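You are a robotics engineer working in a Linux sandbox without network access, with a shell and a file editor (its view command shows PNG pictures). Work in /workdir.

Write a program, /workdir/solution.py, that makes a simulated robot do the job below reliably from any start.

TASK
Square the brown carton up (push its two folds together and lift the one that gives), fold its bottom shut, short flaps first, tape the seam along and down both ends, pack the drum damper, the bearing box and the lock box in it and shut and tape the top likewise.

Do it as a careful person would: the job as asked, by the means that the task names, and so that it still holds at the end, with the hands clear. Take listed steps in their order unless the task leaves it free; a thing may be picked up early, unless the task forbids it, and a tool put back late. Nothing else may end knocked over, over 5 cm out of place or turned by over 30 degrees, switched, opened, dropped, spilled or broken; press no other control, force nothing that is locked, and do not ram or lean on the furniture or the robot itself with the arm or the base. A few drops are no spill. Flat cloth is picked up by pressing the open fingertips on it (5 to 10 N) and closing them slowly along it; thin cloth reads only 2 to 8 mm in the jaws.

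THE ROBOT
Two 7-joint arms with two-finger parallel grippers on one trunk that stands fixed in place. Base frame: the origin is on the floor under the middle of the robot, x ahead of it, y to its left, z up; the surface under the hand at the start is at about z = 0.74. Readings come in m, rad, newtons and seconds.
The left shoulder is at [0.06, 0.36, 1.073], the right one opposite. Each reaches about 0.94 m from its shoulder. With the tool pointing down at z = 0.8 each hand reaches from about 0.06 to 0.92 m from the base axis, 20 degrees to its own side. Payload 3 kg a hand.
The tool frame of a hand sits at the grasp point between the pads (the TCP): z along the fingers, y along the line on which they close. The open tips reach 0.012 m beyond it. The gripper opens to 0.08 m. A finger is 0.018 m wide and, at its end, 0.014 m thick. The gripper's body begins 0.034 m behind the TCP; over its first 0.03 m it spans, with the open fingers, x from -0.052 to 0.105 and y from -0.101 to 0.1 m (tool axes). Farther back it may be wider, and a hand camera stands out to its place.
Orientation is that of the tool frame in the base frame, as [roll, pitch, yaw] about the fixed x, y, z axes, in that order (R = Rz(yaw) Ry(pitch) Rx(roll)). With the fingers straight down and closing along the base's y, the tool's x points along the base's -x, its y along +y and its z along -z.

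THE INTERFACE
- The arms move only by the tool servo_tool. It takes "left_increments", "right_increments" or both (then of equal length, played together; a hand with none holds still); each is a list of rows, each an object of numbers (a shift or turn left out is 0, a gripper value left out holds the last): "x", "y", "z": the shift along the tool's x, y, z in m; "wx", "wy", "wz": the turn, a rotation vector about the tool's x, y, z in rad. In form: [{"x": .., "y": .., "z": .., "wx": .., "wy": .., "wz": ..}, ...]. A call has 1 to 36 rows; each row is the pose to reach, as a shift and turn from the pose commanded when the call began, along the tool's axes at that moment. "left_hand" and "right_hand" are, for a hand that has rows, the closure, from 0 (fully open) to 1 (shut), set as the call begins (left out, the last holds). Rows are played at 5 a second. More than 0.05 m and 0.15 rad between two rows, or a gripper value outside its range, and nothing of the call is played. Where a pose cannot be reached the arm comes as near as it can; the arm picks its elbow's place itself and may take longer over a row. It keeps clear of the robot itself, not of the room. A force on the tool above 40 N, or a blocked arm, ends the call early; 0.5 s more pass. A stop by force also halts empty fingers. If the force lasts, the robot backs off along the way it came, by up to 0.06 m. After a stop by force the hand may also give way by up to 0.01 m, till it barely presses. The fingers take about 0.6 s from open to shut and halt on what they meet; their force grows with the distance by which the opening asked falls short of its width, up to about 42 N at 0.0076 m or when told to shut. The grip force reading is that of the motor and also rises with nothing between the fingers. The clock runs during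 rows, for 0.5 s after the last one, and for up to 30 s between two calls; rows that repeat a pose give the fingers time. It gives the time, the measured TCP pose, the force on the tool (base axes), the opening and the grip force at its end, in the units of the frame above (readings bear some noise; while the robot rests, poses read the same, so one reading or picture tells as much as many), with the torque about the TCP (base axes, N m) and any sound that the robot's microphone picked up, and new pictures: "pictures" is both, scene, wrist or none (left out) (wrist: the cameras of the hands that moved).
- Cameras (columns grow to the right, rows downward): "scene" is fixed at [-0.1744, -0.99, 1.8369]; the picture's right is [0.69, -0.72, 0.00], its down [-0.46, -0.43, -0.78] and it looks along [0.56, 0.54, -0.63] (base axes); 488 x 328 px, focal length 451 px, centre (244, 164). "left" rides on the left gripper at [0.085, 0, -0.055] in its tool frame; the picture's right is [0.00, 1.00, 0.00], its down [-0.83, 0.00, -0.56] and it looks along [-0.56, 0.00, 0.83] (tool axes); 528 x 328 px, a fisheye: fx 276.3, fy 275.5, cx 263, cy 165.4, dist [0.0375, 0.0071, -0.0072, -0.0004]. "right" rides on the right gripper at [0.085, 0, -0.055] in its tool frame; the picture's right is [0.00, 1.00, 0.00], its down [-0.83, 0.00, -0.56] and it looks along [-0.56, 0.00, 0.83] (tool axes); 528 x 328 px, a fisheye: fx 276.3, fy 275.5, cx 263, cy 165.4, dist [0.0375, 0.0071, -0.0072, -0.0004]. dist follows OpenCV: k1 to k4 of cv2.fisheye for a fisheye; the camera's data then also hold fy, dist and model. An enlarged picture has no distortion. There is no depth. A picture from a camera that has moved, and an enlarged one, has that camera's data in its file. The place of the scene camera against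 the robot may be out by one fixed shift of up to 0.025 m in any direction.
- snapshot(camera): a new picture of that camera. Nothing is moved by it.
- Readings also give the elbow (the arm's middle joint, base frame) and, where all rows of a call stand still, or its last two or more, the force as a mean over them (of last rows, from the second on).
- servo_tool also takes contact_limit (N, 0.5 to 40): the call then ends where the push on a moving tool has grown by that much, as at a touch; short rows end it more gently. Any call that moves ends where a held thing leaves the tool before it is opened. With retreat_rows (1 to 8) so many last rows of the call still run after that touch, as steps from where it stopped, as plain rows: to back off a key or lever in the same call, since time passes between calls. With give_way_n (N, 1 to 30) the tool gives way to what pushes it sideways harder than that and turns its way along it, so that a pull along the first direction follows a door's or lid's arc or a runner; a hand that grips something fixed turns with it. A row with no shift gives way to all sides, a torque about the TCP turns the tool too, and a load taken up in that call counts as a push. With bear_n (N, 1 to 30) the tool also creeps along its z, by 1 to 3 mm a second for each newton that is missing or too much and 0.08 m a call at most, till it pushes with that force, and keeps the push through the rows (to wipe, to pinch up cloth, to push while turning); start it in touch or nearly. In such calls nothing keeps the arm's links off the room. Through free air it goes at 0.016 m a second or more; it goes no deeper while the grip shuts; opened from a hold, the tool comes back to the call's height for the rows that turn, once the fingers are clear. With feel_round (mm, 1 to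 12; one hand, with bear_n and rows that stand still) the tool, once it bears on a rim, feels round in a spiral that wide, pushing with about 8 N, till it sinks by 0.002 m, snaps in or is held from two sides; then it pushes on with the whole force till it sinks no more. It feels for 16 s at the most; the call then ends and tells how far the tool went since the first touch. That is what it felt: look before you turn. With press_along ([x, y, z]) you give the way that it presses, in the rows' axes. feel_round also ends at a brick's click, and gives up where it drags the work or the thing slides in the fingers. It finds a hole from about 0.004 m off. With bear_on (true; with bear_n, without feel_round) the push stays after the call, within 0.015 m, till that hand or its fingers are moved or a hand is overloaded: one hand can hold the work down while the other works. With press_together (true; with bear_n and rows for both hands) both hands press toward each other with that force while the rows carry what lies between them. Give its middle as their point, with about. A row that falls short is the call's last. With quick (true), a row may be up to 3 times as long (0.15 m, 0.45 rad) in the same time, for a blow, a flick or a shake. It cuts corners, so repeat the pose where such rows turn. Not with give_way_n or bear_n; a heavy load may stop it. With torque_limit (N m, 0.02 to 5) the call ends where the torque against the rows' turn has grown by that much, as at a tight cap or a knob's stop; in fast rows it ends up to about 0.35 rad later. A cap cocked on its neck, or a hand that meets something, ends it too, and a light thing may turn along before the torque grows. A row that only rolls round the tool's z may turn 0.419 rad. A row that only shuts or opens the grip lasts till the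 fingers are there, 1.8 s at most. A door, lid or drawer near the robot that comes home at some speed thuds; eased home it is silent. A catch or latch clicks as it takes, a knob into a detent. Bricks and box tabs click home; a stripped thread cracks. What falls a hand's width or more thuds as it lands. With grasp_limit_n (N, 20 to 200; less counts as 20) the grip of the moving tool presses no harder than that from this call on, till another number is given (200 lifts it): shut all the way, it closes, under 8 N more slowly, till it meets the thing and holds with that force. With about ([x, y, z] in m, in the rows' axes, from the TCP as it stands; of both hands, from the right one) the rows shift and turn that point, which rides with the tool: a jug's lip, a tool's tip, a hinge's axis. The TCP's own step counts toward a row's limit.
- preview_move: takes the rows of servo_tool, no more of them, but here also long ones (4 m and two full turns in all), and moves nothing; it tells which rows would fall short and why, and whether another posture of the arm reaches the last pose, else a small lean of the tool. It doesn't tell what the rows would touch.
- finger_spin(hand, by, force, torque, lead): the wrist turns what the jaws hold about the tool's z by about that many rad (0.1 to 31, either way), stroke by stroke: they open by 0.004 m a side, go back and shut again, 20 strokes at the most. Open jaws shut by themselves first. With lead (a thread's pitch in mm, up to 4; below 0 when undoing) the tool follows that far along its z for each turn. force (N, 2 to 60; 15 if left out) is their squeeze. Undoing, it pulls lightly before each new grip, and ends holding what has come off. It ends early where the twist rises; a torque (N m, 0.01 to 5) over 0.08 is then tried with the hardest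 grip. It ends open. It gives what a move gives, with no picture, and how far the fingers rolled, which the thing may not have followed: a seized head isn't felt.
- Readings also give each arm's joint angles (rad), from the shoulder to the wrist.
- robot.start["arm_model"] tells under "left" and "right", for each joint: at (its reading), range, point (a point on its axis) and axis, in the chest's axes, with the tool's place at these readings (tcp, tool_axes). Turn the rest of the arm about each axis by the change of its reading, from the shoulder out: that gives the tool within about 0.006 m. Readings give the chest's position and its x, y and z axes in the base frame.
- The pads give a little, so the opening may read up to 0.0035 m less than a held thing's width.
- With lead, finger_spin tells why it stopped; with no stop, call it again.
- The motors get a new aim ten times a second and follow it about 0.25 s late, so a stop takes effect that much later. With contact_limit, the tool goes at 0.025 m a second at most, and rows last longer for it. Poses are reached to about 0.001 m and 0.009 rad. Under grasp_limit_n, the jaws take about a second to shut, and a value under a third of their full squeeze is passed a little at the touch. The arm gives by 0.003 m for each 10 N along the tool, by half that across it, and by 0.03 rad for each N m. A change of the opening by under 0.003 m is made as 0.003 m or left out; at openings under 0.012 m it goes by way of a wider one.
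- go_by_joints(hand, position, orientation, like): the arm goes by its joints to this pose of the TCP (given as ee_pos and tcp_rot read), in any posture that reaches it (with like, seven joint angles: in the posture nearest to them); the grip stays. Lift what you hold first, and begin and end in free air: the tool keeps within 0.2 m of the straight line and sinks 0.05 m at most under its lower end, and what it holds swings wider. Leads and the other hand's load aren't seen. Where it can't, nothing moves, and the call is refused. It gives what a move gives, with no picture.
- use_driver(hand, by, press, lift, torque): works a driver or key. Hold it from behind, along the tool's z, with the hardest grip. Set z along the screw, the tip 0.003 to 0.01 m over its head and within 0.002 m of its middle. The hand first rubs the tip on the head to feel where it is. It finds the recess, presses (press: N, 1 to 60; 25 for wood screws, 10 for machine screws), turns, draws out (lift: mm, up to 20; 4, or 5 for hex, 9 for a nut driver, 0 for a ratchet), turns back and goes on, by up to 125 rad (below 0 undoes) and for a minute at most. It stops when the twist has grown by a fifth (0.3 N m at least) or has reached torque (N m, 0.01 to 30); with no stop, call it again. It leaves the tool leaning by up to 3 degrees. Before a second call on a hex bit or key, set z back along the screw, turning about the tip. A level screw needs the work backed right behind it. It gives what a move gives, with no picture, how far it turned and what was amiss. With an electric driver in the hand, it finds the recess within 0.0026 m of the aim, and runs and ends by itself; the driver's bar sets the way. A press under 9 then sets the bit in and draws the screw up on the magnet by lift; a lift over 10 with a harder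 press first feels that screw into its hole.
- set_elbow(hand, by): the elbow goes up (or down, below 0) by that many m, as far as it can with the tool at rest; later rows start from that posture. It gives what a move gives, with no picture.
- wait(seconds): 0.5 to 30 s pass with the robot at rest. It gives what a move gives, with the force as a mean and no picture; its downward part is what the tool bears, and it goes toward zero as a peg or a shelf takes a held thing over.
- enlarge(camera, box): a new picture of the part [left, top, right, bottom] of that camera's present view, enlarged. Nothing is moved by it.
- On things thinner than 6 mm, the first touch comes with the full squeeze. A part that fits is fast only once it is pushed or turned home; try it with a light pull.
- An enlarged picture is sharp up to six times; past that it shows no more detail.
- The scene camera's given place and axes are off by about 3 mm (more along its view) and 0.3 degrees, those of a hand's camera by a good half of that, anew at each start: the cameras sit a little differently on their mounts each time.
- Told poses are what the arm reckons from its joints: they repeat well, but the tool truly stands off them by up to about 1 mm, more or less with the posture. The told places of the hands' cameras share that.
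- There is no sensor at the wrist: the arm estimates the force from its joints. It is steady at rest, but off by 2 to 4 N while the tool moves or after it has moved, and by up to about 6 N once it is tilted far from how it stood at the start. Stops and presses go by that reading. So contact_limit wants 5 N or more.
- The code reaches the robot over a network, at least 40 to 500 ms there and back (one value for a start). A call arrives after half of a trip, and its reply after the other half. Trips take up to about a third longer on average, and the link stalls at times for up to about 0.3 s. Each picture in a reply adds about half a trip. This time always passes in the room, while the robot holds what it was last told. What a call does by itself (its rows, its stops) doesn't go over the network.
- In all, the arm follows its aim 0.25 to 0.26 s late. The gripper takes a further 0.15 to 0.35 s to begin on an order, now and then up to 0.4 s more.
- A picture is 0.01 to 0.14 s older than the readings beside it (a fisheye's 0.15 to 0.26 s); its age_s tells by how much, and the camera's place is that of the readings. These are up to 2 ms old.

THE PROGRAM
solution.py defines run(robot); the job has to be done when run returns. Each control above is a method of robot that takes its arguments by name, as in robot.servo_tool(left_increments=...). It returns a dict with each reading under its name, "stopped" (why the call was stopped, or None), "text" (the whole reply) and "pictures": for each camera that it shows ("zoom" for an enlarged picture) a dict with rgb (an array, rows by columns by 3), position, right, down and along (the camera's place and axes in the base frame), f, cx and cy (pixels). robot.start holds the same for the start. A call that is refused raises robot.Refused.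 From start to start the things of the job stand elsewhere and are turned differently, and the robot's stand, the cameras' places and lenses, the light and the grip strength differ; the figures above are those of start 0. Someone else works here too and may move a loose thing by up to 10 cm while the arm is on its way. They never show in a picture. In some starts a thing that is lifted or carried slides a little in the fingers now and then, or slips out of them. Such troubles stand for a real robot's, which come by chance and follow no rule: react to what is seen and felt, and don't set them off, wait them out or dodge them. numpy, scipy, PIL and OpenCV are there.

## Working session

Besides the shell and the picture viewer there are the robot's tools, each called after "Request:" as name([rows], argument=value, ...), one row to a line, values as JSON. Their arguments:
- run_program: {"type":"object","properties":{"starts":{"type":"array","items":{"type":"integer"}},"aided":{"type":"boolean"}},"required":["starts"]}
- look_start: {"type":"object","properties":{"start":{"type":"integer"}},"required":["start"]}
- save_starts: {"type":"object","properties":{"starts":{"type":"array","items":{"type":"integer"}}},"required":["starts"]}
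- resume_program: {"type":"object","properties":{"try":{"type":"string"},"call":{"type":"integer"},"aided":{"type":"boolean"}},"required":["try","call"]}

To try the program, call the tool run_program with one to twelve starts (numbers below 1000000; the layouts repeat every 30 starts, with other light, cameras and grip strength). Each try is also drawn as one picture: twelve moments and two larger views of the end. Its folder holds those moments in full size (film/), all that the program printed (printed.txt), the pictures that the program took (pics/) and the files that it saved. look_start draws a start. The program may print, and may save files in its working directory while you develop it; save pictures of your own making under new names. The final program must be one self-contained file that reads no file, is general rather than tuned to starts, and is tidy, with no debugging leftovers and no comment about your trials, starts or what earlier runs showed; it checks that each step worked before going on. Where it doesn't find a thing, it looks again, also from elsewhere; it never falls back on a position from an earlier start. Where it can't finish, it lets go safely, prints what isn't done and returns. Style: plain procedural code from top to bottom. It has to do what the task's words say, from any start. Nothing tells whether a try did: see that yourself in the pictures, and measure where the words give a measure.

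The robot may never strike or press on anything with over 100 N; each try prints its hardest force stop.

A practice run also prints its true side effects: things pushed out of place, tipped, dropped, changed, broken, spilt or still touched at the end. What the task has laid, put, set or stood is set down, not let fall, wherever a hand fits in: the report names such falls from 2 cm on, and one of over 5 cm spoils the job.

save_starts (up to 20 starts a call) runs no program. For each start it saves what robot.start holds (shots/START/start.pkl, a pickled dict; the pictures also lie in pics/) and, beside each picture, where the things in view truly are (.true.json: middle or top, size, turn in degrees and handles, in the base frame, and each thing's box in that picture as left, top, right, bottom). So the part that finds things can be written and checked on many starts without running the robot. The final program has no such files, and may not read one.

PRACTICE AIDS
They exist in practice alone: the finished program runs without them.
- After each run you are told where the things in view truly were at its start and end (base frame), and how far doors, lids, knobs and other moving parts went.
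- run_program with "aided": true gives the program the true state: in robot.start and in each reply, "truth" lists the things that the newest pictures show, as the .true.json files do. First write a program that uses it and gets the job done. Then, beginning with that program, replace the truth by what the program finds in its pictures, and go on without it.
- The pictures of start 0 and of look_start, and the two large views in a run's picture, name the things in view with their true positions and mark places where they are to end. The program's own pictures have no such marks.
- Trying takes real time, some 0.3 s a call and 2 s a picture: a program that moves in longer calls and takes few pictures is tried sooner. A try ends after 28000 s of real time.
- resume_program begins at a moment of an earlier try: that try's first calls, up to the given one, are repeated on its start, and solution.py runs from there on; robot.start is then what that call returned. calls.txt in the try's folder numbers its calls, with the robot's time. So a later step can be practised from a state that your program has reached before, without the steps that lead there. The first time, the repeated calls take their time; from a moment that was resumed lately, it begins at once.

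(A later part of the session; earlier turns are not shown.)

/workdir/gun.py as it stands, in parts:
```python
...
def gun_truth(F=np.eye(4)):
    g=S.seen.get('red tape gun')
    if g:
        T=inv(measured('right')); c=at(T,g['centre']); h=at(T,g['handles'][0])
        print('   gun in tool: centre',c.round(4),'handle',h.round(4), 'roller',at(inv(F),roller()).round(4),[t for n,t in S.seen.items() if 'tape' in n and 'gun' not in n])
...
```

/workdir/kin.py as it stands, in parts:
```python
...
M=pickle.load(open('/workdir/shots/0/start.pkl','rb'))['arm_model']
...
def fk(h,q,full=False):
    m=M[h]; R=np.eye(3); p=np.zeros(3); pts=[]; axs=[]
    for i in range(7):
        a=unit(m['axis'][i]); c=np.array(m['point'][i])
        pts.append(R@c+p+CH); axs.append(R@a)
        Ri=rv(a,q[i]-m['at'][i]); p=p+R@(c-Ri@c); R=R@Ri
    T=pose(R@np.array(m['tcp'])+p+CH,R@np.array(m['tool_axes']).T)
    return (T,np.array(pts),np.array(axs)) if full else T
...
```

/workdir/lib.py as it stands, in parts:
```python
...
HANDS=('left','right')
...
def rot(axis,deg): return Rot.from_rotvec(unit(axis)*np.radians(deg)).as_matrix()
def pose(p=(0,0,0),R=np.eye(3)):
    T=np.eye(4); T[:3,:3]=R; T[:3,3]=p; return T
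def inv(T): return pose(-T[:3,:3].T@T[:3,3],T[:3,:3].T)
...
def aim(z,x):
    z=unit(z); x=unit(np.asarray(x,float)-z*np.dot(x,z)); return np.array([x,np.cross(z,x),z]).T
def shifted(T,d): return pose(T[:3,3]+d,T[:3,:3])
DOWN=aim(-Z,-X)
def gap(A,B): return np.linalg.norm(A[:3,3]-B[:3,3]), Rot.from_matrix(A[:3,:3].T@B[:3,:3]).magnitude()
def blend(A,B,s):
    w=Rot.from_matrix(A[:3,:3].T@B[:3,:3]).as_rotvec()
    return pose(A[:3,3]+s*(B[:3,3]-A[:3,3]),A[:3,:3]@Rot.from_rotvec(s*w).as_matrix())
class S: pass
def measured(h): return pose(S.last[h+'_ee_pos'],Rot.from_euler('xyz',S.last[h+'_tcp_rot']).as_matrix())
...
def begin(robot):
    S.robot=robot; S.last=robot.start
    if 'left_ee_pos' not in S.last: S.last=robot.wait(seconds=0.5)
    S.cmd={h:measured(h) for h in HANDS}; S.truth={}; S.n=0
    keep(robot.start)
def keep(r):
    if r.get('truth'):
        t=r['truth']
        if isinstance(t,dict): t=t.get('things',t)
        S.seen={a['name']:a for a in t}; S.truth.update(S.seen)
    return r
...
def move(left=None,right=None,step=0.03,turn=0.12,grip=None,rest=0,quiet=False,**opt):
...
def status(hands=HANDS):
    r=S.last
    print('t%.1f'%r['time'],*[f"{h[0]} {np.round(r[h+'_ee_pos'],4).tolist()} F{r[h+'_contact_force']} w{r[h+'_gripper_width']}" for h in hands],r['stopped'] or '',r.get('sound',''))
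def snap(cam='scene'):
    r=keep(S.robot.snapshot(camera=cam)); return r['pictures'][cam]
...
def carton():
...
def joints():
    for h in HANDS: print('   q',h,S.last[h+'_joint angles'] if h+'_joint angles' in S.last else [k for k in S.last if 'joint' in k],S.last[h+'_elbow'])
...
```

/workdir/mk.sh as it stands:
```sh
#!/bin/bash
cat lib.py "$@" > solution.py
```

View /workdir/v/a.png

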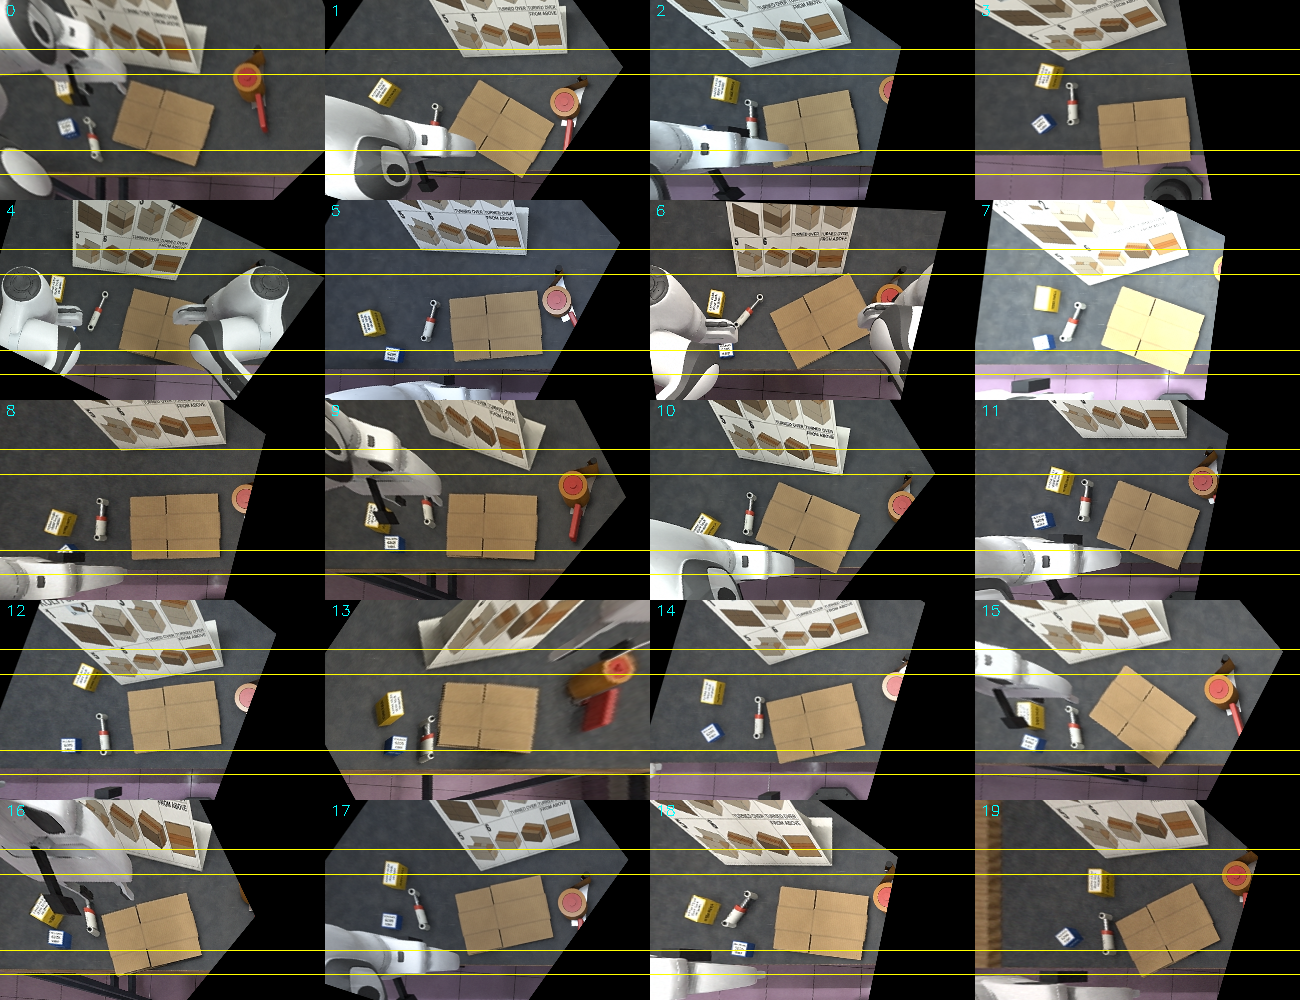

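```bash
cd /workdir && grep -rh -A12 '"red tape gun"' runs/0{12,13,22}*/pics/*.json 2>/dev/null | head -30; grep -rh 'tape gun' runs/0{12,13,22}*/printed.txt | head -5; ls runs/022_start3/pics | head -30; head -20 runs/022_start3/printed.txt
```

```text
{'name': 'red tape gun', 'centre': [0.827, -0.542, 0.883], 'size': [0.307, 0.125, 0.058], 'yaw': 24.0, 'tilt': 35, 'foot_top_z': [0.772, 0.995], 'handles': [[0.763, -0.589, 0.936]]} [-0.54, 0.45, -0.19]
{'name': 'red tape gun', 'centre': [0.826, -0.542, 1.025], 'size': [0.307, 0.125, 0.058], 'yaw': 24.0, 'tilt': 35, 'foot_top_z': [0.913, 1.136], 'handles': [[0.763, -0.589, 1.078]]} [-0.37, 0.31, -0.02]
113_scene.json
113_scene.png
114_scene.json
114_scene.png
115_right.json
115_right.png
118_scene.json
118_scene.png
119_scene.json
119_scene.png
121_zoom.json
121_zoom.png
123_zoom.json
123_zoom.png
125_zoom.json
125_zoom.png
127_zoom.json
127_zoom.png
   C [0.683, -0.1235, 0.8663] x [1.0, -0.027, 0.0] z [0.0, -0.0, -1.0] err 0.0019 bb=52 bt=1 bw=92 fb=53 lb=89 lw=88 rb=89 rw=88
t242.8 r [0.6792, -0.5008, 0.9691] F[0.6, 2.0, -0.2] w0.0637  
t247.6 l [0.6266, -0.1226, 0.995] F[0.7, -0.6, -2.7] w0.0521 r [0.804, -0.5722, 0.7687] F[3.6, 1.3, -0.1] w0.0477  
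t249.5 l [0.6263, -0.1232, 0.9653] F[0.4, -0.8, -0.8] w0.0524 r [0.8037, -0.5721, 0.7693] F[3.8, 1.3, -0.7] w0.022  
t251.6 l [0.6258, -0.1232, 0.9367] F[0.5, -0.5, 6.5] w0.0514 r [0.8032, -0.5725, 0.8094] F[3.1, -0.1, -5.0] w0.0218  
   C [0.683, -0.123, 0.8663] x [1.0, -0.028, -0.001] z [-0.001, -0.002, -1.0] err 0.0020 bb=86 bt=1 bw=92 fb=87 ft=1 lb=90 lw=88 rb=90 rw=88
  resync right 0.3043 1.8
t255.9 r [0.7572, -0.4928, 1.0375] F[3.1, 0.5, -5.9] w0.0218  
   # ['right hand out of reach, approached as far as the arm can: row 14 (row 14: the arm is stretched; short by 0.005 m and 0.052 rad)']
   gun in tool: centre [-0.0431  0.0165 -0.0002] handle [ 0.0502 -0.0002 -0.0001] roller [ 0.2622 -0.372   0.0606] []
   q left [1.504, 0.826, -0.859, 1.796, 0.154, 0.269, 0.819] [0.1399, 0.0959, 1.2477]
   q right [-0.258, 1.012, 0.002, 0.55, 0.22, 1.923, -0.298] [0.3611, -0.4391, 1.171]
  resync right 0.1392 0.683
t258.4 r [0.7571, -0.4885, 1.0372] F[2.1, -0.4, -5.1] w0.0218  
   # ['right hand out of reach, approached as far as the arm can: row 2 (row 2: the arm is stretched; short by 0.004 m and 0.017 rad)']
t258.4 l [0.6258, -0.123, 0.9362] F[-0.4, -1.4, 5.2] w0.0518 r [0.7571, -0.4885, 1.0372] F[2.1, -0.4, -5.1] w0.0218  
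   gun in tool: centre [-0.0431  0.0166  0.0005] handle [ 0.0501 -0.0001 -0.0001] roller [ 0.2615 -0.3698  0.059 ] []
   C [0.683, -0.1226, 0.8663] x [1.0, -0.026, -0.0] z [-0.0, -0.0, -1.0] err 0.0022 bb=87 bt=1 bw=92 fb=87 ft=1 lb=90 lw=88 rb=90 rw=88
  resync right 0.1779 0.86
t260.3 r [0.7571, -0.4885, 1.0372] F[2.1, -0.5, -5.1] w0.0218  
```

```bash
cd /workdir && cat > e12.py <<'E'
def clamp(s,half,lean=44):
    c,n=np.cos(np.radians(lean)),np.sin(np.radians(lean))
    return pose([0,s*half,0],aim([0,-s*c,-n],[0,s*n,-c]))@pose([0.008,0,-0.012])
def run(robot):
    begin(robot); S.scene=snap(); C=carton()
    T=pose([0.8037,-0.5721,0.7705],rot(Z,24)@DOWN)
    move(right=[pose([0.68,-0.5,1.0],rot(X,35)@rot(Z,24)@DOWN),shifted(T,[-0.04,0.02,0.14]),shifted(T,[0,0,0.06]),shifted(T,[0,0,0.01])],turn=0.1,rest=1,pictures='scene'); gun_truth()
    move(right=T,step=0.004,rest=2)
    move(grip={'right':0.4},rest=3)
    move(right=[shifted(T,[0,0,0.08]),pose([0.66,-0.42,0.99],rot(Z,70)@DOWN)],turn=0.14,pictures='wrist'); print(S.seen.get('red tape gun'))
    yaw=np.degrees(np.arctan2(C[1,0],C[0,0])); p=C[:3,3]
    def hands(p,yaw,a,half): 
        B=pose(p,rot(Z,yaw)@rot(Y,a)); return dict(left=B@clamp(1,half),right=B@clamp(-1,half))
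    def path(*k):
        k=[hands(*a) for a in k]; return {h:[a[h] for a in k] for h in HANDS}
    H=0.074
    p=np.array([p[0],p[1],0.74+0.15])
    move(**path((p+[0,0,0.08],yaw,-30,0.16),(p+[0,0,0.0],yaw,-60,0.10)),grip={'left':0.3,'right':0.3},turn=0.14,rest=1,pictures='scene'); joints(); carton()
    move(**hands(p,yaw,-60,H),step=0.006,rest=3)
    q=np.array([0.72,p[1],0.74+0.1085])
    up=np.array([0,0,0.07])
    move(**path((p+up*0.8,yaw,-60,H),*[(p+up*0.8+(q+up-p-up*0.8)*s,yaw*(1-s),-60+90*s,H) for s in np.linspace(0,1,13)],(q+[0,0,0.01],0,30,H)),step=0.02,rest=1,pictures='scene'); carton(); joints()
    move(**hands(q,0,30,H),step=0.005,rest=2,pictures='scene'); C=carton()
    p=np.array([C[0,3]-0.028,q[1],0.74+0.145])
    move(**path((q,0,30,0.10),(p,0,-15,0.105),(p,0,-60,0.10)),turn=0.14,rest=1,pictures='scene'); carton()
    move(**hands(p,0,-60,H),step=0.006,rest=3)
    q=np.array([0.72,p[1],0.74+0.0575+0.028])
    up=np.array([0,0,0.03]); up2=np.array([0,0,0.1])
    move(**path((p+up,0,-60,H),*[(p+up+(q+up2-p-up)*s,0,-60+90*s,H) for s in np.linspace(0,1,13)],(q+[0,0,0.01],0,30,H)),step=0.02,rest=1,pictures='scene'); carton(); joints()
    move(**hands(q,0,30,H),step=0.005,rest=2,pictures='scene'); C=carton()
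    move(**path((q,0,30,0.10),(q+[-0.03,0,0.08],0,0,0.13),(q+[-0.05,0,0.2],0,0,0.2)),turn=0.14,rest=1,pictures='scene'); carton()
E
./mk.sh gun.py e12.py
```

```text
(no output)
```

Request:
resume_program(try="027_start3", call=114, aided=true)

```text
start 3: the program ran to its end; ended at 390 s after 14 calls; force stops 0; side effects: none; picture: runs/028_start3/film.png
truly, at the start (base frame, m): brown carton middle [0.672, -0.145, 0.742], turned -85.0 degrees; drum damper middle [0.797, 0.063, 0.753], turned 2.0 degrees; brown carton inside top [0.627, -0.149, 0.818], turned -85.0 degrees; bearing box middle [0.716, 0.176, 0.752], turned -51.0 degrees; lock box middle [0.905, 0.147, 0.759], turned -16.0 degrees; brown carton back bottom flap middle [0.597, -0.302, 0.751], turned to 0.0 degrees (shut 90.0, open 0.0); brown carton right bottom flap middle [0.604, -0.332, 0.744], turned to -0.0 degrees (shut 90.0, open 0.0); brown carton front bottom flap middle [0.583, -0.153, 0.742], turned to 0.0 degrees (shut 90.0, open 0.0); brown carton back wall middle [0.686, -0.294, 0.751], turned to 178.0 degrees (shut 90.0, open 0.0); brown carton left bottom flap middle [0.584, -0.123, 0.748], turned to 0.0 degrees (shut 90.0, open 0.0); brown carton right wall middle [0.689, -0.324, 0.744], turned to 2.0 degrees (shut 90.0, open 0.0); brown carton left wall middle [0.669, -0.115, 0.748], turned to 2.0 degrees (shut 90.0, open 0.0); brown carton back top flap middle [0.774, -0.285, 0.751], turned to 0.0 degrees (shut 90.0, open 0.0); brown carton right top flap middle [0.773, -0.316, 0.744], turned to -0.0 degrees (shut 90.0, open 0.0); brown carton left top flap middle [0.754, -0.107, 0.748], turned to 0.0 degrees (shut 90.0, open 0.0); brown carton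 front top flap middle [0.76, -0.136, 0.742], turned to 0.0 degrees (shut 90.0, open 0.0)
truly, at the end (base frame, m): brown carton middle [0.709, -0.045, 0.849], turned -91.0 degrees; drum damper middle [0.797, 0.063, 0.753], turned 2.0 degrees; bearing box middle [0.716, 0.176, 0.752], turned -51.0 degrees; lock box middle [0.905, 0.147, 0.759], turned -16.0 degrees; brown carton right wall middle [0.707, -0.127, 0.955], turned to 87.6 degrees (shut 90.0, open 0.0); brown carton right top flap middle [0.622, -0.125, 0.955], turned to 0.0 degrees (shut 90.0, open 0.0); brown carton back wall middle [0.706, -0.199, 0.848], turned to 92.4 degrees (shut 90.0, open 0.0); brown carton front top flap middle [0.62, -0.044, 0.849], turned to 1.4 degrees (shut 90.0, open 0.0); brown carton back top flap middle [0.617, -0.197, 0.848], turned to 0.0 degrees (shut 90.0, open 0.0); brown carton back bottom flap middle [0.757, -0.162, 0.85], turned to 90.2 degrees (shut 90.0, open 0.0); brown carton front bottom flap middle [0.759, -0.084, 0.847], turned to 90.2 degrees (shut 90.0, open 0.0); brown carton left top flap middle [0.623, -0.116, 0.742], turned to 0.0 degrees (shut 90.0, open 0.0); red tape gun middle [0.834, -0.539, 0.769], turned 24.0 degrees
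truly, parts that move: brown carton back bottom flap turns from 90 (shut) to 0 (open) degrees: 0 at the start, 0 to 90.3 on the way, 90.2 at the end; brown carton right bottom flap turns from 90 (shut) to 0 (open) degrees: -0 at the start, -0 to 90 on the way, 90 at the end; brown carton front bottom flap turns from 90 (shut) to 0 (open) degrees: 0 at the start, 0 to 90.3 on the way, 90.2 at the end; brown carton back wall turns from 90 (shut) to 0 (open) degrees: 178 at the start, 92.4 to 178 on the way, 92.4 at the end; brown carton left bottom flap turns from 90 (shut) to 0 (open) degrees: 0 at the start, 0 to 90 on the way, 90 at the end; brown carton right wall turns from 90 (shut) to 0 (open) degrees: 2 at the start, 2 to 87.6 on the way, 87.6 at the end; brown carton left wall turns from 90 (shut) to 0 (open) degrees: 2 at the start, 2 to 87.6 on the way, 87.6 at the end; brown carton back top flap turns from 90 (shut) to 0 (open) degrees: 0 at the start, -0.1 to 0 on the way, 0 at the end
 -1.0] err 0.0021 bb=90 bw=92 fb=90 ft=2 lb=90 lw=88 rb=90 rw=88
t364.7 l [0.6847, -0.0286, 0.8908] F[2.2, 8.4, -4.6] w0.0561 r [0.6787, -0.2137, 0.891] F[2.8, -11.6, 1.3] w0.0561  
t372.0 l [0.723, -0.0279, 0.8606] F[3.8, 8.3, -2.8] w0.056 r [0.7214, -0.2136, 0.8607] F[3.0, -11.2, 1.0] w0.056  
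   C [0.6979, -0.1209, 0.857] x [-0.029, -0.0, -1.0] z [-1.0, 0.012, 0.029] err 0.0021 bb=90 bw=92 fb=90 ft=1 lw=88 rw=88
   q left [-0.066, 1.243, 0.759, 1.045, 0.218, 1.148, -1.161] [0.3821, 0.3238, 1.118]
   q right [0.438, 1.068, -0.705, 1.248, 1.318, 1.775, -1.784] [0.3608, -0.278, 1.1702]
t373.9 l [0.7234, -0.0287, 0.852] F[4.3, 8.2, 0.7] w0.0563 r [0.7217, -0.2145, 0.8516] F[1.6, -12.7, 2.3] w0.0563  
   C [0.6987, -0.1217, 0.8495] x [-0.0, 0.013, -1.0] z [-1.0, 0.015, 0.0] err 0.0019 bb=90 bw=92 fb=90 ft=1 lw=88 rw=88
t378.4 l [0.6711, -0.0068, 0.8862] F[3.0, -0.3, -3.8] w0.0561 r [0.6681, -0.2344, 0.8863] F[4.7, -1.1, 2.9] w0.0559  
   C [0.6965, -0.122, 0.8485] x [0.0, 0.024, -1.0] z [-1.0, -0.002, -0.0] err 0.0015 bb=90 bw=92 fb=90 ft=1 lw=88 rw=88
  resync left 0.0262 0.023
  resync right 0.0201 0.005
t379.7 l [0.6711, -0.0068, 0.8859] F[3.0, -0.2, -3.8] w0.0561 r [0.6686, -0.2294, 0.8859] F[3.9, -1.7, 2.9] w0.0559  
   # ['left hand out of reach, approached as far as the arm can: row 1 (row 1: joint 6 at its end (1 is at the shoulder); short by 0.006 m and 0.017 rad)']
  resync left 0.0783 1.563
  resync right 0.0801 1.568
t380.8 l [0.6704, -0.0115, 0.8933] F[3.0, -0.6, -4.0] w0.0561 r [0.6679, -0.2225, 0.8959] F[5.5, -1.5, 0.7] w0.0559  
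   # ['left hand out of reach, approached as far as the arm can: row 1 (row 1: joint 6 at its end (1 is at the shoulder); short by 0.005 m and 0.017 rad)']
   C [0.6965, -0.122, 0.8485] x [0.0, 0.024, -1.0] z [-1.0, -0.002, -0.0] err 0.0015 bb=90 bw=92 fb=90 ft=1 lw=88 rw=88
   q left [-0.492, 1.414, 1.229, 2.032, 0.077, -0.572, -2.597] [0.3762, 0.4409, 1.0951]
   q right [0.887, 0.592, -0.845, 2.232, 2.255, 1.189, -3.629] [0.2479, -0.2271, 1.3047]
t385.9 l [0.7226, -0.0283, 0.8287] F[4.8, 6.8, -0.8] w0.0561 r [0.7214, -0.2142, 0.8288] F[2.8, -9.1, 2.5] w0.0561  
   C [0.7079, -0.1222, 0.8485] x [-0.0, 0.025, -1.0] z [-1.0, 0.024, 0.001] err 0.0021 bb=90 bw=92 fb=90 ft=1 lw=88 rw=88
t389.2 l [0.6693, 0.0934, 1.028] F[3.2, -1.8, -2.0] w0.0561 r [0.6699, -0.3344, 1.0287] F[4.6, -1.7, 0.5] w0.0559  
   C [0.7076, -0.1221, 0.8485] x [0.002, 0.025, -1.0] z [-1.0, 0.02, -0.001] err 0.0022 bb=90 bw=92 fb=90 ft=1 lw=88 rw=88
```

```bash
cd /workdir && head -24 runs/028_start3/printed.txt | cut -c1-220; python3 - <<'E'
from kin import *
np.set_printoptions(precision=3,suppress=True,linewidth=200)
for h in HANDS:
    print(h); print(np.array(M[h]['range']).T); print(np.array(M[h]['at']))
    T,P,W=fk(h,np.zeros(7),True); print(np.c_[P,W]); print(T)
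E
```

```text
   C [0.6834, -0.1211, 0.8663] x [1.0, -0.024, 0.0] z [0.0, 0.002, -1.0] err 0.0024 bb=90 bw=92 fb=90 ft=2 lb=90 lw=88 rb=90
t350.1 r [0.8033, -0.5715, 0.7804] F[2.2, -0.4, -4.8] w0.0218  
   gun in tool: centre [-0.0413  0.0171  0.0001] handle [0.0529 0.0001 0.0018] roller [ 0.9849 -0.527   0.7782] []
t352.1 r [0.8036, -0.5709, 0.7705] F[1.6, 0.6, -3.8] w0.0218  
t354.3 r [0.8036, -0.571, 0.7707] F[1.6, 0.4, 0.5] w0.0479  
t357.6 r [0.66, -0.4193, 0.9904] F[2.0, 1.0, 0.4] w0.0479  
None
t362.1 l [0.6841, -0.0065, 0.8905] F[2.4, -0.4, -4.3] w0.0561 r [0.6785, -0.2336, 0.8916] F[3.2, -0.8, 1.8] w0.0559  
   q left [-0.351, 1.183, 0.916, 1.962, -0.377, -0.571, -1.918] [0.3749, 0.4059, 1.1459]
   q right [0.831, 0.606, -0.808, 2.203, 2.258, 1.18, -3.63] [0.2569, -0.233, 1.3]
   C [0.6835, -0.1215, 0.8663] x [1.0, -0.019, 0.0] z [0.0, -0.0, -1.0] err 0.0021 bb=90 bw=92 fb=90 ft=2 lb=90 lw=88 rb=90 rw=88
t364.7 l [0.6847, -0.0286, 0.8908] F[2.2, 8.4, -4.6] w0.0561 r [0.6787, -0.2137, 0.891] F[2.8, -11.6, 1.3] w0.0561  
t372.0 l [0.723, -0.0279, 0.8606] F[3.8, 8.3, -2.8] w0.056 r [0.7214, -0.2136, 0.8607] F[3.0, -11.2, 1.0] w0.056  
   C [0.6979, -0.1209, 0.857] x [-0.029, -0.0, -1.0] z [-1.0, 0.012, 0.029] err 0.0021 bb=90 bw=92 fb=90 ft=1 lw=88 rw=88
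   q left [-0.066, 1.243, 0.759, 1.045, 0.218, 1.148, -1.161] [0.3821, 0.3238, 1.118]
   q right [0.438, 1.068, -0.705, 1.248, 1.318, 1.775, -1.784] [0.3608, -0.278, 1.1702]
t373.9 l [0.7234, -0.0287, 0.852] F[4.3, 8.2, 0.7] w0.0563 r [0.7217, -0.2145, 0.8516] F[1.6, -12.7, 2.3] w0.0563  
   C [0.6987, -0.1217, 0.8495] x [-0.0, 0.013, -1.0] z [-1.0, 0.015, 0.0] err 0.0019 bb=90 bw=92 fb=90 ft=1 lw=88 rw=88
t378.4 l [0.6711, -0.0068, 0.8862] F[3.0, -0.3, -3.8] w0.0561 r [0.6681, -0.2344, 0.8863] F[4.7, -1.1, 2.9] w0.0559  
   C [0.6965, -0.122, 0.8485] x [0.0, 0.024, -1.0] z [-1.0, -0.002, -0.0] err 0.0015 bb=90 bw=92 fb=90 ft=1 lw=88 rw=88
  resync left 0.0262 0.023
  resync right 0.0201 0.005
t379.7 l [0.6711, -0.0068, 0.8859] F[3.0, -0.2, -3.8] w0.0561 r [0.6686, -0.2294, 0.8859] F[3.9, -1.7, 2.9] w0.0559  
   # ['left hand out of reach, approached as far as the arm can: row 1 (row 1: joint 6 at its end (1 is at the shoulder); short by 0.006 m and 0.017 rad)']
left
[[-2.862 -1.728 -2.862  0.105 -2.862 -0.576 -3.648]
 [ 2.862  1.728  2.862  3.037  2.862  3.124  2.077]]
[ 0.17   0.255  0.099  1.803 -0.028  1.086  0.279]
[[ 0.06   0.36   1.073  0.     0.    -1.   ]
 [ 0.06   0.36   1.073  0.     1.     0.   ]
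 [ 0.06   0.36   1.389 -0.     0.    -1.   ]
 [ 0.142  0.36   1.389  0.     1.     0.   ]
 [ 0.06   0.36   1.773 -0.     0.    -1.   ]
 [ 0.06   0.36   1.773 -0.     1.     0.   ]
 [-0.028  0.36   1.88  -0.     0.    -1.   ]]
[[ 1.    -0.     0.    -0.028]
 [ 0.     1.    -0.     0.36 ]
 [-0.     0.     1.     1.98 ]
 [ 0.     0.     0.     1.   ]]
right
[[-2.862 -1.728 -2.862  0.105 -2.862 -0.576 -3.648]
 [ 2.862  1.728  2.862  3.037  2.862  3.124  2.077]]
[ 0.091 -0.119  0.083  2.192  0.011  1.068  0.168]
[[ 0.06  -0.36   1.073  0.     0.     1.   ]
 [ 0.06  -0.36   1.073  0.     1.     0.   ]
 [ 0.06  -0.36   1.389 -0.     0.     1.   ]
 [ 0.142 -0.36   1.389  0.     1.    -0.   ]
 [ 0.06  -0.36   1.773 -0.     0.     1.   ]
 [ 0.06  -0.36   1.773  0.     1.     0.   ]
 [-0.028 -0.36   1.88  -0.     0.     1.   ]]
[[ 1.     0.    -0.    -0.028]
 [-0.     1.     0.    -0.36 ]
 [ 0.    -0.     1.     1.98 ]
 [ 0.     0.     0.     1.   ]]
```

```bash
cd /workdir && cat > t2.py <<'E'
from kin import *
np.set_printoptions(precision=3,suppress=True,linewidth=200)
def clamp(s,half,lean=44):
    c,n=np.cos(np.radians(lean)),np.sin(np.radians(lean))
    return pose([0,s*half,0],aim([0,-s*c,-n],[0,s*n,-c]))@pose([0.008,0,-0.012])
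def hands(p,yaw,a,half): 
    B=pose(p,rot(Z,yaw)@rot(Y,a)); return dict(left=B@clamp(1,half),right=B@clamp(-1,half))
def follow(h,q,way,gain=0,ref=None,w=np.ones(7)):
    lo,hi=np.array(M[h]['range']).T; q=np.array(q,float); A=fk(h,q)
    for B in way:
        d,a=gap(A,B); n=max(1,int(np.ceil(max(d/0.01,a/0.05))))
        for j in range(n):
            T=blend(A,B,(j+1)/n)
            for k in range(4):
                C,P,W=fk(h,q,True)
                e=np.r_[T[:3,3]-C[:3,3],0.3*Rot.from_matrix(T[:3,:3]@C[:3,:3].T).as_rotvec()]
                J=np.vstack([np.cross(W,C[:3,3]-P).T,0.3*W.T])
                Jp=(J*w).T@np.linalg.inv((J*w)@J.T+1e-5*np.eye(6))
                dq=Jp@e
                if k==0 and gain: dq+=(np.eye(7)-Jp@J)@(gain*(ref-q))
                q=np.clip(q+dq,lo,hi)
        A=B
    return q
p=np.array([0.6834,-0.1211,0.89]); H=0.074; yaw=-1.4
q=np.array([0.72,p[1],0.74+0.1085]); up=np.array([0,0,0.07])
K=[(p,yaw,-60,H),(p+up*0.8,yaw,-60,H),*[(p+up*0.8+(q+up-p-up*0.8)*s,yaw*(1-s),-60+90*s,H) for s in np.linspace(0,1,13)],(q+[0,0,0.01],0,30,H)]
for h,q0,q1 in (('left',[-0.351, 1.183, 0.916, 1.962, -0.377, -0.571, -1.918],[-0.066, 1.243, 0.759, 1.045, 0.218, 1.148, -1.161]),('right',[0.831, 0.606, -0.808, 2.203, 2.258, 1.18, -3.63],[0.438, 1.068, -0.705, 1.248, 1.318, 1.775, -1.784])):
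    way=[hands(*k)[h] for k in K]
    print(h,np.array(q1))
    lo,hi=np.array(M[h]['range']).T
    for g,ref in ((0,None),(0.01,(lo+hi)/2),(0.01,np.array(M[h]['at'])),(0.05,np.array(M[h]['at']))):
        print(g,follow(h,q0,way,g,ref))
E
python3 t2.py
```

```text
left [-0.066  1.243  0.759  1.045  0.218  1.148 -1.161]
0 [-0.078  1.263  0.801  1.044  0.172  1.142 -1.131]
0.01 [-0.082  1.267  0.811  1.044  0.162  1.141 -1.127]
0.01 [-0.128  1.318  0.916  1.046  0.035  1.135 -1.076]
0.05 [-0.113  1.299  0.879  1.046  0.08   1.137 -1.094]
right [ 0.438  1.068 -0.705  1.248  1.318  1.775 -1.784]
0 [ 0.444  1.073 -0.707  1.245  1.325  1.778 -1.777]
0.01 [ 0.251  0.97  -0.372  1.26   1.073  1.624 -1.729]
0.01 [ 0.236  0.965 -0.348  1.262  1.056  1.614 -1.725]
0.05 [-0.18   0.946  0.281  1.3    0.606  1.397 -1.567]
```

```bash
cd /workdir
tail -16 runs/028_start3/calls.txt
cat > e13.py <<'E'
def clamp(s,half,lean=44):
    c,n=np.cos(np.radians(lean)),np.sin(np.radians(lean))
    return pose([0,s*half,0],aim([0,-s*c,-n],[0,s*n,-c]))@pose([0.008,0,-0.012])
def run(robot):
    begin(robot); S.scene=snap(); C=carton()
    def hands(p,yaw,a,half): 
        B=pose(p,rot(Z,yaw)@rot(Y,a)); return dict(left=B@clamp(1,half),right=B@clamp(-1,half))
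    def path(*k):
        k=[hands(*a) for a in k]; return {h:[a[h] for a in k] for h in HANDS}
    H=0.074
    q=np.array([0.72,-0.1215,0.74+0.1085])
    p=np.array([C[0,3]-0.028,q[1],0.74+0.145])
    move(**path((q,0,30,0.10),(p,0,-15,0.105),(p,0,-45,0.10)),turn=0.14,rest=1,pictures='scene'); carton(); joints()
    move(**hands(p,0,-45,H),step=0.006,rest=3)
    q=np.array([0.72,p[1],0.74+0.0575+0.028])
    up=np.array([0,0,0.03]); up2=np.array([0,0,0.1])
    move(**path((p+up,0,-45,H),*[(p+up+(q+up2-p-up)*s,0,-45+90*s,H) for s in np.linspace(0,1,13)],(q+[0,0,0.01],0,45,H)),step=0.02,rest=1,pictures='scene'); carton(); joints()
    move(**hands(q,0,45,H),step=0.005,rest=2,pictures='scene'); C=carton()
    move(**path((q,0,45,0.10),(q+[-0.03,0,0.08],0,0,0.13),(q+[-0.05,0,0.2],0,0,0.2)),turn=0.14,rest=1,pictures='scene'); carton(); joints()
E
./mk.sh gun.py e13.py
```

```text
113 338.0 s servo_tool
114 341.7 s servo_tool
115 342.4 s snapshot
116 350.1 s servo_tool
117 352.1 s servo_tool
118 354.3 s servo_tool
119 357.6 s servo_tool
120 362.1 s servo_tool
121 364.7 s servo_tool
122 372.0 s servo_tool
123 373.9 s servo_tool
124 378.4 s servo_tool
125 379.7 s servo_tool
126 380.8 s servo_tool
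127 385.9 s servo_tool
128 389.2 s servo_tool
```

Request:
resume_program(try="028_start3", call=123, aided=true)

```text
start 3: the program ran to its end; ended at 395 s after 6 calls; force stops 0; side effects: none; picture: runs/029_start3/film.png
truly, at the start (base frame, m): brown carton middle [0.672, -0.145, 0.742], turned -85.0 degrees; drum damper middle [0.797, 0.063, 0.753], turned 2.0 degrees; brown carton inside top [0.627, -0.149, 0.818], turned -85.0 degrees; bearing box middle [0.716, 0.176, 0.752], turned -51.0 degrees; lock box middle [0.905, 0.147, 0.759], turned -16.0 degrees; brown carton back bottom flap middle [0.597, -0.302, 0.751], turned to 0.0 degrees (shut 90.0, open 0.0); brown carton right bottom flap middle [0.604, -0.332, 0.744], turned to -0.0 degrees (shut 90.0, open 0.0); brown carton front bottom flap middle [0.583, -0.153, 0.742], turned to 0.0 degrees (shut 90.0, open 0.0); brown carton back wall middle [0.686, -0.294, 0.751], turned to 178.0 degrees (shut 90.0, open 0.0); brown carton left bottom flap middle [0.584, -0.123, 0.748], turned to 0.0 degrees (shut 90.0, open 0.0); brown carton right wall middle [0.689, -0.324, 0.744], turned to 2.0 degrees (shut 90.0, open 0.0); brown carton left wall middle [0.669, -0.115, 0.748], turned to 2.0 degrees (shut 90.0, open 0.0); brown carton back top flap middle [0.774, -0.285, 0.751], turned to 0.0 degrees (shut 90.0, open 0.0); brown carton right top flap middle [0.773, -0.316, 0.744], turned to -0.0 degrees (shut 90.0, open 0.0); brown carton left top flap middle [0.754, -0.107, 0.748], turned to 0.0 degrees (shut 90.0, open 0.0); brown carton front top flap middle [0.76, -0.136, 0.742], turned to 0.0 degrees (shut 90.0, open 0.0)
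truly, at the end (base frame, m): brown carton middle [0.68, -0.044, 0.792], turned -1.0 degrees; drum damper middle [0.797, 0.063, 0.753], turned 2.0 degrees; bearing box middle [0.716, 0.176, 0.752], turned -51.0 degrees; lock box middle [0.905, 0.147, 0.759], turned -16.0 degrees; brown carton front top flap middle [0.68, -0.044, 0.881], turned to 1.2 degrees (shut 90.0, open 0.0); brown carton back top flap middle [0.683, -0.197, 0.881], turned to 0.0 degrees (shut 90.0, open 0.0); brown carton left top flap middle [0.574, -0.118, 0.877], turned to 0.1 degrees (shut 90.0, open 0.0); brown carton back wall middle [0.683, -0.197, 0.792], turned to 92.4 degrees (shut 90.0, open 0.0); brown carton right top flap middle [0.788, -0.122, 0.877], turned to 0.0 degrees (shut 90.0, open 0.0); brown carton left wall middle [0.574, -0.118, 0.792], turned to 87.6 degrees (shut 90.0, open 0.0); brown carton front bottom flap middle [0.679, -0.082, 0.742], turned to 90.2 degrees (shut 90.0, open 0.0); brown carton right wall middle [0.788, -0.122, 0.792], turned to 87.6 degrees (shut 90.0, open 0.0); brown carton back bottom flap middle [0.683, -0.159, 0.742], turned to 90.1 degrees (shut 90.0, open 0.0); brown carton right bottom flap middle [0.75, -0.123, 0.746], turned to 89.9 degrees (shut 90.0, open 0.0); red tape gun middle [0.834, -0.539, 0.769], turned 24.0 degrees
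truly, parts that move: brown carton back bottom flap turns from 90 (shut) to 0 (open) degrees: 0 at the start, 0 to 90.3 on the way, 90.1 at the end; brown carton right bottom flap turns from 90 (shut) to 0 (open) degrees: -0 at the start, -0 to 89.9 on the way, 89.9 at the end; brown carton front bottom flap turns from 90 (shut) to 0 (open) degrees: 0 at the start, 0 to 90.3 on the way, 90.2 at the end; brown carton back wall turns from 90 (shut) to 0 (open) degrees: 178 at the start, 92.4 to 178 on the way, 92.4 at the end; brown carton left bottom flap turns from 90 (shut) to 0 (open) degrees: 0 at the start, 0 to 90 on the way, 89.9 at the end; brown carton right wall turns from 90 (shut) to 0 (open) degrees: 2 at the start, 2 to 87.6 on the way, 87.6 at the end; brown carton left wall turns from 90 (shut) to 0 (open) degrees: 2 at the start, 2 to 87.6 on the way, 87.6 at the end; brown carton back top flap turns from 90 (shut) to 0 (open) degrees: 0 at the start, -0.1 to 0 on the way, 0 at the end
   C [0.6962, -0.1207, 0.849] x [-0.023, 0.022, -1.0] z [-1.0, -0.012, 0.022] err 0.0020 bw=92 fb=90 ft=1 rw=88
t378.1 l [0.664, -0.0128, 0.886] F[1.8, -0.5, -3.9] w0.0561 r [0.6656, -0.2301, 0.8869] F[3.6, -0.8, 1.7] w0.0559  
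   C [0.694, -0.1208, 0.8485] x [0.0, 0.024, -1.0] z [-0.999, -0.039, -0.001] err 0.0020 bb=90 bw=92 fb=90 ft=1 rw=88
   q left [-0.375, 1.094, 0.986, 2.04, -0.073, -0.415, -1.929] [0.3661, 0.4069, 1.178]
   q right [0.806, 0.557, -0.775, 2.178, 2.019, 1.068, -3.339] [0.2523, -0.243, 1.31]
t380.7 l [0.6665, -0.0299, 0.8862] F[-1.4, 17.2, -2.9] w0.0561 r [0.6659, -0.215, 0.8869] F[5.9, -17.7, 2.6] w0.0559  
  resync left 0.0341 0.024
  resync right 0.0192 0.009
t387.9 l [0.7235, -0.028, 0.871] F[4.9, 16.3, -5.3] w0.0568 r [0.7204, -0.2135, 0.8561] F[-1.8, -19.1, 2.4] w0.0568  
   # ['left hand out of reach, approached as far as the arm can: row 31 (row 31: the arm is stretched; short by 0.018 m and 0.0 rad)']
   C [0.6847, -0.1148, 0.8341] x [-0.999, 0.049, -0.004] z [-0.009, -0.109, 0.994] err 0.0021 bw=92 fb=90 ft=1 lb=90 lw=88
   q left [0.112, 1.494, 0.768, 0.464, 0.227, 1.569, -0.906] [0.3708, 0.2671, 1.038]
   q right [0.267, 1.22, -0.592, 0.937, 1.292, 1.97, -1.497] [0.3812, -0.32, 1.118]
  resync left 0.0248 0.019
t390.6 l [0.7212, -0.0281, 0.8516] F[6.5, 20.7, -5.2] w0.0564 r [0.7215, -0.2138, 0.8399] F[-1.3, -23.5, 2.7] w0.0568  
   # ['left hand out of reach, approached as far as the arm can: row 5 (row 5: the arm is stretched; short by 0.006 m and 0.0 rad)']
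   C [0.6835, -0.1166, 0.8164] x [-0.999, 0.032, -0.006] z [-0.009, -0.085, 0.996] err 0.0020 bw=92 fb=90 ft=1 lb=90 lw=88
  resync left 0.0093 0.02
  resync right 0.0155 0.013
t394.7 l [0.6656, 0.0845, 1.0271] F[2.6, -0.2, -4.2] w0.0561 r [0.6688, -0.3273, 1.041] F[4.5, -0.9, 2.2] w0.0559  
   C [0.6811, -0.1204, 0.7923] x [-1.0, 0.006, 0.001] z [0.001, 0.001, 1.0] err 0.0024 bw=92 fb=90 ft=1 lw=88 rb=90 rw=88
   q left [-0.798, 0.808, 1.274, 1.916, 0.033, 0.684, -1.351] [0.2879, 0.4809, 1.274]
   q right [0.637, 0.449, -0.935, 1.817, 1.114, 1.508, -2.21] [0.245, -0.306, 1.3368]
```

```bash
cd /workdir && tail -3 runs/029_start3/calls.txt; cat >> lib.py <<'E'
NATURAL=[0.0,0.3,0.0,1.8,0.0,1.0,0.25]
def jump(h,T,like=None):
    k={} if like is None else dict(like=list(map(float,like)))
    S.last=keep(S.robot.go_by_joints(hand=h,position=list(map(float,T[:3,3])),orientation=list(map(float,Rot.from_matrix(T[:3,:3]).as_euler('xyz'))),**k))
    S.cmd[h]=T if gap(T,measured(h))[0]<0.005 else measured(h); status([h])
def items():
    for n in ('drum damper','bearing box','lock box'):
        t=S.seen.get(n)
        if t: print('   ',n,t['centre'],'yaw',t['yaw'],'tilt',t['tilt'],t['foot_top_z'])
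E
cat > e14.py <<'E'
def run(robot):
    begin(robot); S.scene=snap(); C=carton(); c=C[:3,3]
    jump('right',pose([0.55,-0.45,1.05],DOWN),NATURAL)
    jump('left',pose([0.62,0.15,1.03],DOWN),NATURAL); joints()
    # damper at its near end, hand leaning away from the robot by 0, released leaning
    D=pose([0.797,0.063,0.753],rot(Z,2))
    T=D@pose([-0.035,0,0.002],DOWN)
    move(left=[shifted(T,[0,0,0.1]),T],grip={'left':0.3},rest=1); move(grip={'left':1},rest=4)
    P=pose([c[0]-0.02,c[1],0.74+0.007+0.150],DOWN)
    move(left=[shifted(T,[0,0,0.24]),shifted(P,[0,0,0.1]),P],rest=1,pictures='scene'); items(); carton()
    move(grip={'left':0.4},rest=4,pictures='both'); items(); print(S.last['text'][-200:])
    move(left=shifted(P,[0,0,0.1]))
    # bearing box, body lengthwise, flap under the stalk
    T=pose([0.716,0.176,0.765],rot(Z,-51)@DOWN)
    move(left=[shifted(T,[0,0,0.2]),shifted(T,[0,0,0.05]),T],grip={'left':0},rest=1); move(grip={'left':1},rest=4)
    P=pose([c[0],c[1]+0.032,0.74+0.007+0.10],rot(Z,-90)@DOWN)
    move(left=[shifted(T,[0,0,0.24]),shifted(P,[0,0,0.15]),shifted(P,[0,0,0.06])],rest=1,pictures='scene'); items(); carton()
    move(left=P,step=0.008,rest=1,pictures='scene'); items(); carton()
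    move(left=shifted(P,[0,0,-0.015]),step=0.005,rest=1,pictures='scene'); items(); carton()
    move(grip={'left':0.1},rest=4,pictures='both'); items(); print(S.last['text'][-200:])
    move(left=shifted(P,[0,0,0.15]),pictures='both'); items(); carton()
E
./mk.sh gun.py e14.py
```

```text
127 387.9 s servo_tool
128 390.6 s servo_tool
129 394.7 s servo_tool
```

Request:
resume_program(try="029_start3", call=129, aided=true)

```text
start 3: the program ran to its end; ended at 441 s after 15 calls; force stops 0; side effects: wj damper was dropped, not set down; wj bearing box was dropped, not set down; drum damper was let fall 12 cm into its place; bearing box was let fall 6 cm into its place; picture: runs/030_start3/film.png
truly, at the start (base frame, m): brown carton middle [0.672, -0.145, 0.742], turned -85.0 degrees; drum damper middle [0.797, 0.063, 0.753], turned 2.0 degrees; brown carton inside top [0.627, -0.149, 0.818], turned -85.0 degrees; bearing box middle [0.716, 0.176, 0.752], turned -51.0 degrees; lock box middle [0.905, 0.147, 0.759], turned -16.0 degrees; brown carton back bottom flap middle [0.597, -0.302, 0.751], turned to 0.0 degrees (shut 90.0, open 0.0); brown carton right bottom flap middle [0.604, -0.332, 0.744], turned to -0.0 degrees (shut 90.0, open 0.0); brown carton front bottom flap middle [0.583, -0.153, 0.742], turned to 0.0 degrees (shut 90.0, open 0.0); brown carton back wall middle [0.686, -0.294, 0.751], turned to 178.0 degrees (shut 90.0, open 0.0); brown carton left bottom flap middle [0.584, -0.123, 0.748], turned to 0.0 degrees (shut 90.0, open 0.0); brown carton right wall middle [0.689, -0.324, 0.744], turned to 2.0 degrees (shut 90.0, open 0.0); brown carton left wall middle [0.669, -0.115, 0.748], turned to 2.0 degrees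 (shut 90.0, open 0.0); brown carton back top flap middle [0.774, -0.285, 0.751], turned to 0.0 degrees (shut 90.0, open 0.0); brown carton right top flap middle [0.773, -0.316, 0.744], turned to -0.0 degrees (shut 90.0, open 0.0); brown carton left top flap middle [0.754, -0.107, 0.748], turned to 0.0 degrees (shut 90.0, open 0.0); brown carton front top flap middle [0.76, -0.136, 0.742], turned to 0.0 degrees (shut 90.0, open 0.0)
truly, at the end (base frame, m): brown carton middle [0.687, -0.045, 0.792], turned 0.0 degrees; drum damper middle [0.705, -0.122, 0.761], turned 0.0 degrees; brown carton inside top [0.687, -0.122, 0.748], turned 0.0 degrees; bearing box middle [0.689, -0.084, 0.768], turned -90.0 degrees; lock box middle [0.905, 0.147, 0.759], turned -16.0 degrees; brown carton front top flap middle [0.687, -0.046, 0.881], turned to 1.4 degrees (shut 90.0, open 0.0); brown carton back top flap middle [0.693, -0.199, 0.881], turned to -0.0 degrees (shut 90.0, open 0.0); brown carton left top flap middle [0.584, -0.122, 0.877], turned to 0.1 degrees (shut 90.0, open 0.0); brown carton right top flap middle [0.797, -0.122, 0.877], turned to 0.0 degrees (shut 90.0, open 0.0); brown carton back wall middle [0.693, -0.199, 0.792], turned to 92.4 degrees (shut 90.0, open 0.0); brown carton left wall middle [0.583, -0.122, 0.792], turned to 87.6 degrees (shut 90.0, open 0.0); brown carton right wall middle [0.797, -0.122, 0.792], turned to 87.6 degrees (shut 90.0, open 0.0); brown carton left bottom flap middle [0.622, -0.12, 0.746], turned to 89.8 degrees (shut 90.0, open 0.0); brown carton right bottom flap middle [0.759, -0.123, 0.746], turned to 89.9 degrees (shut 90.0, open 0.0); brown carton back bottom flap middle [0.693, -0.16, 0.742], turned to 90.1 degrees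 (shut 90.0, open 0.0); red tape gun middle [0.834, -0.539, 0.769], turned 24.0 degrees
truly, parts that move: brown carton back bottom flap turns from 90 (shut) to 0 (open) degrees: 0 at the start, 0 to 90.2 on the way, 90.1 at the end; brown carton right bottom flap turns from 90 (shut) to 0 (open) degrees: -0 at the start, -0 to 89.9 on the way, 89.9 at the end; brown carton front bottom flap turns from 90 (shut) to 0 (open) degrees: 0 at the start, 0 to 90.3 on the way, 90.2 at the end; brown carton back wall turns from 90 (shut) to 0 (open) degrees: 178 at the start, 92.4 to 178 on the way, 92.4 at the end; brown carton left bottom flap turns from 90 (shut) to 0 (open) degrees: 0 at the start, 0 to 89.9 on the way, 89.8 at the end; brown carton right wall turns from 90 (shut) to 0 (open) degrees: 2 at the start, 2 to 87.6 on the way, 87.6 at the end; brown carton left wall turns from 90 (shut) to 0 (open) degrees: 2 at the start, 2 to 87.6 on the way, 87.6 at the end; brown carton back top flap turns from 90 (shut) to 0 (open) degrees: 0 at the start, 0 to 0 on the way, -0 at the end
905, 0.147, 0.759] yaw -16.0 tilt 0 [0.74, 0.778]
ow a turn about the tool's z of: [4.538, -1.396]
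chest position: [0.0, -0.0001, 1.0731]
chest axes: [[1.0, 0.0, 0.0], [0.0, 1.0, 0.0], [0.0, 0.0, 1.0]]
heard: thud
stops so far: 4, the hardest at 48 N
t417.6 l [0.6695, -0.1224, 0.997] F[-0.5, -1.5, -2.9] w0.0482  
t422.4 l [0.7159, 0.1762, 0.7653] F[1.5, -1.8, -1.7] w0.0799  
t424.7 l [0.7159, 0.1762, 0.7651] F[1.3, -1.8, -1.9] w0.0557  
t429.8 l [0.69, -0.09, 0.9068] F[-0.1, -1.0, -3.9] w0.0557  
    drum damper [0.705, -0.122, 0.761] yaw 0.0 tilt 0 [0.747, 0.774]
    bearing box [0.69, -0.09, 0.894] yaw -89.0 tilt 0 [0.882, 0.906]
    lock box [0.905, 0.147, 0.759] yaw -16.0 tilt 0 [0.74, 0.778]
   C [0.69, -0.122, 0.7923] x [-1.0, -0.013, -0.0] z [-0.0, 0.0, 1.0] err 0.0020 bb=90 bw=92 fb=90 ft=1 lb=90 lw=88 rb=90 rw=88
t432.8 l [0.6896, -0.0904, 0.8473] F[-0.1, -2.4, -1.4] w0.0557  
    drum damper [0.705, -0.122, 0.761] yaw 0.0 tilt 0 [0.747, 0.774]
    bearing box [0.69, -0.09, 0.834] yaw -90.0 tilt 0 [0.822, 0.846]
    lock box [0.905, 0.147, 0.759] yaw -16.0 tilt 0 [0.74, 0.778]
   C [0.69, -0.122, 0.7923] x [-1.0, -0.013, 0.0] z [-0.0, 0.0, 1.0] err 0.0020 bb=90 bw=92 fb=90 ft=1 lb=90 lw=88 rb=90 rw=88
t434.7 l [0.6907, -0.0904, 0.8353] F[-0.6, 0.4, 4.1] w0.0557  
    drum damper [0.705, -0.122, 0.761] yaw 0.0 tilt 0 [0.747, 0.774]
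    bearing box [0.691, -0.09, 0.822] yaw -90.0 tilt 0 [0.81, 0.835]
    lock box [0.905, 0.147, 0.759] yaw -16.0 tilt 0 [0.74, 0.778]
   C [0.69, -0.1218, 0.7923] x [-1.0, -0.013, 0.0] z [0.0, 0.001, 1.0] err 0.0020 bb=90 bw=92 fb=90 ft=1 lb=90 lw=88 rb=90 rw=88
t438.1 l [0.6908, -0.0902, 0.8365] F[0.3, -0.6, -0.7] w0.0717  
    drum damper [0.705, -0.122, 0.761] yaw 0.0 tilt 0 [0.747, 0.774]
    bearing box [0.689, -0.084, 0.768] yaw -90.0 tilt 29 [0.744, 0.792]
    lock box [0.905, 0.147, 0.759] yaw -16.0 tilt 0 [0.74, 0.778]
t joints allow a turn about the tool's z of: [2.967, -3.142]
chest position: [0.0, -0.0001, 1.0731]
chest axes: [[1.0, 0.0, 0.0], [0.0, 1.0, 0.0], [0.0, 0.0, 1.0]]
stops so far: 4, the hardest at 48 N
t440.5 l [0.6894, -0.0906, 0.9971] F[0.7, -2.7, -2.1] w0.0717  
    drum damper [0.705, -0.122, 0.761] yaw 0.0 tilt 0 [0.747, 0.774]
    bearing box [0.689, -0.084, 0.768] yaw -90.0 tilt 29 [0.744, 0.792]
    lock box [0.905, 0.147, 0.759] yaw -16.0 tilt 0 [0.74, 0.778]
   C [0.6902, -0.1221, 0.7923] x [-1.0, -0.011, -0.001] z [-0.001, 0.001, 1.0] err 0.0023 bb=90 bw=92 ft=1 lb=90 lw=88 rb=90 rw=88
```

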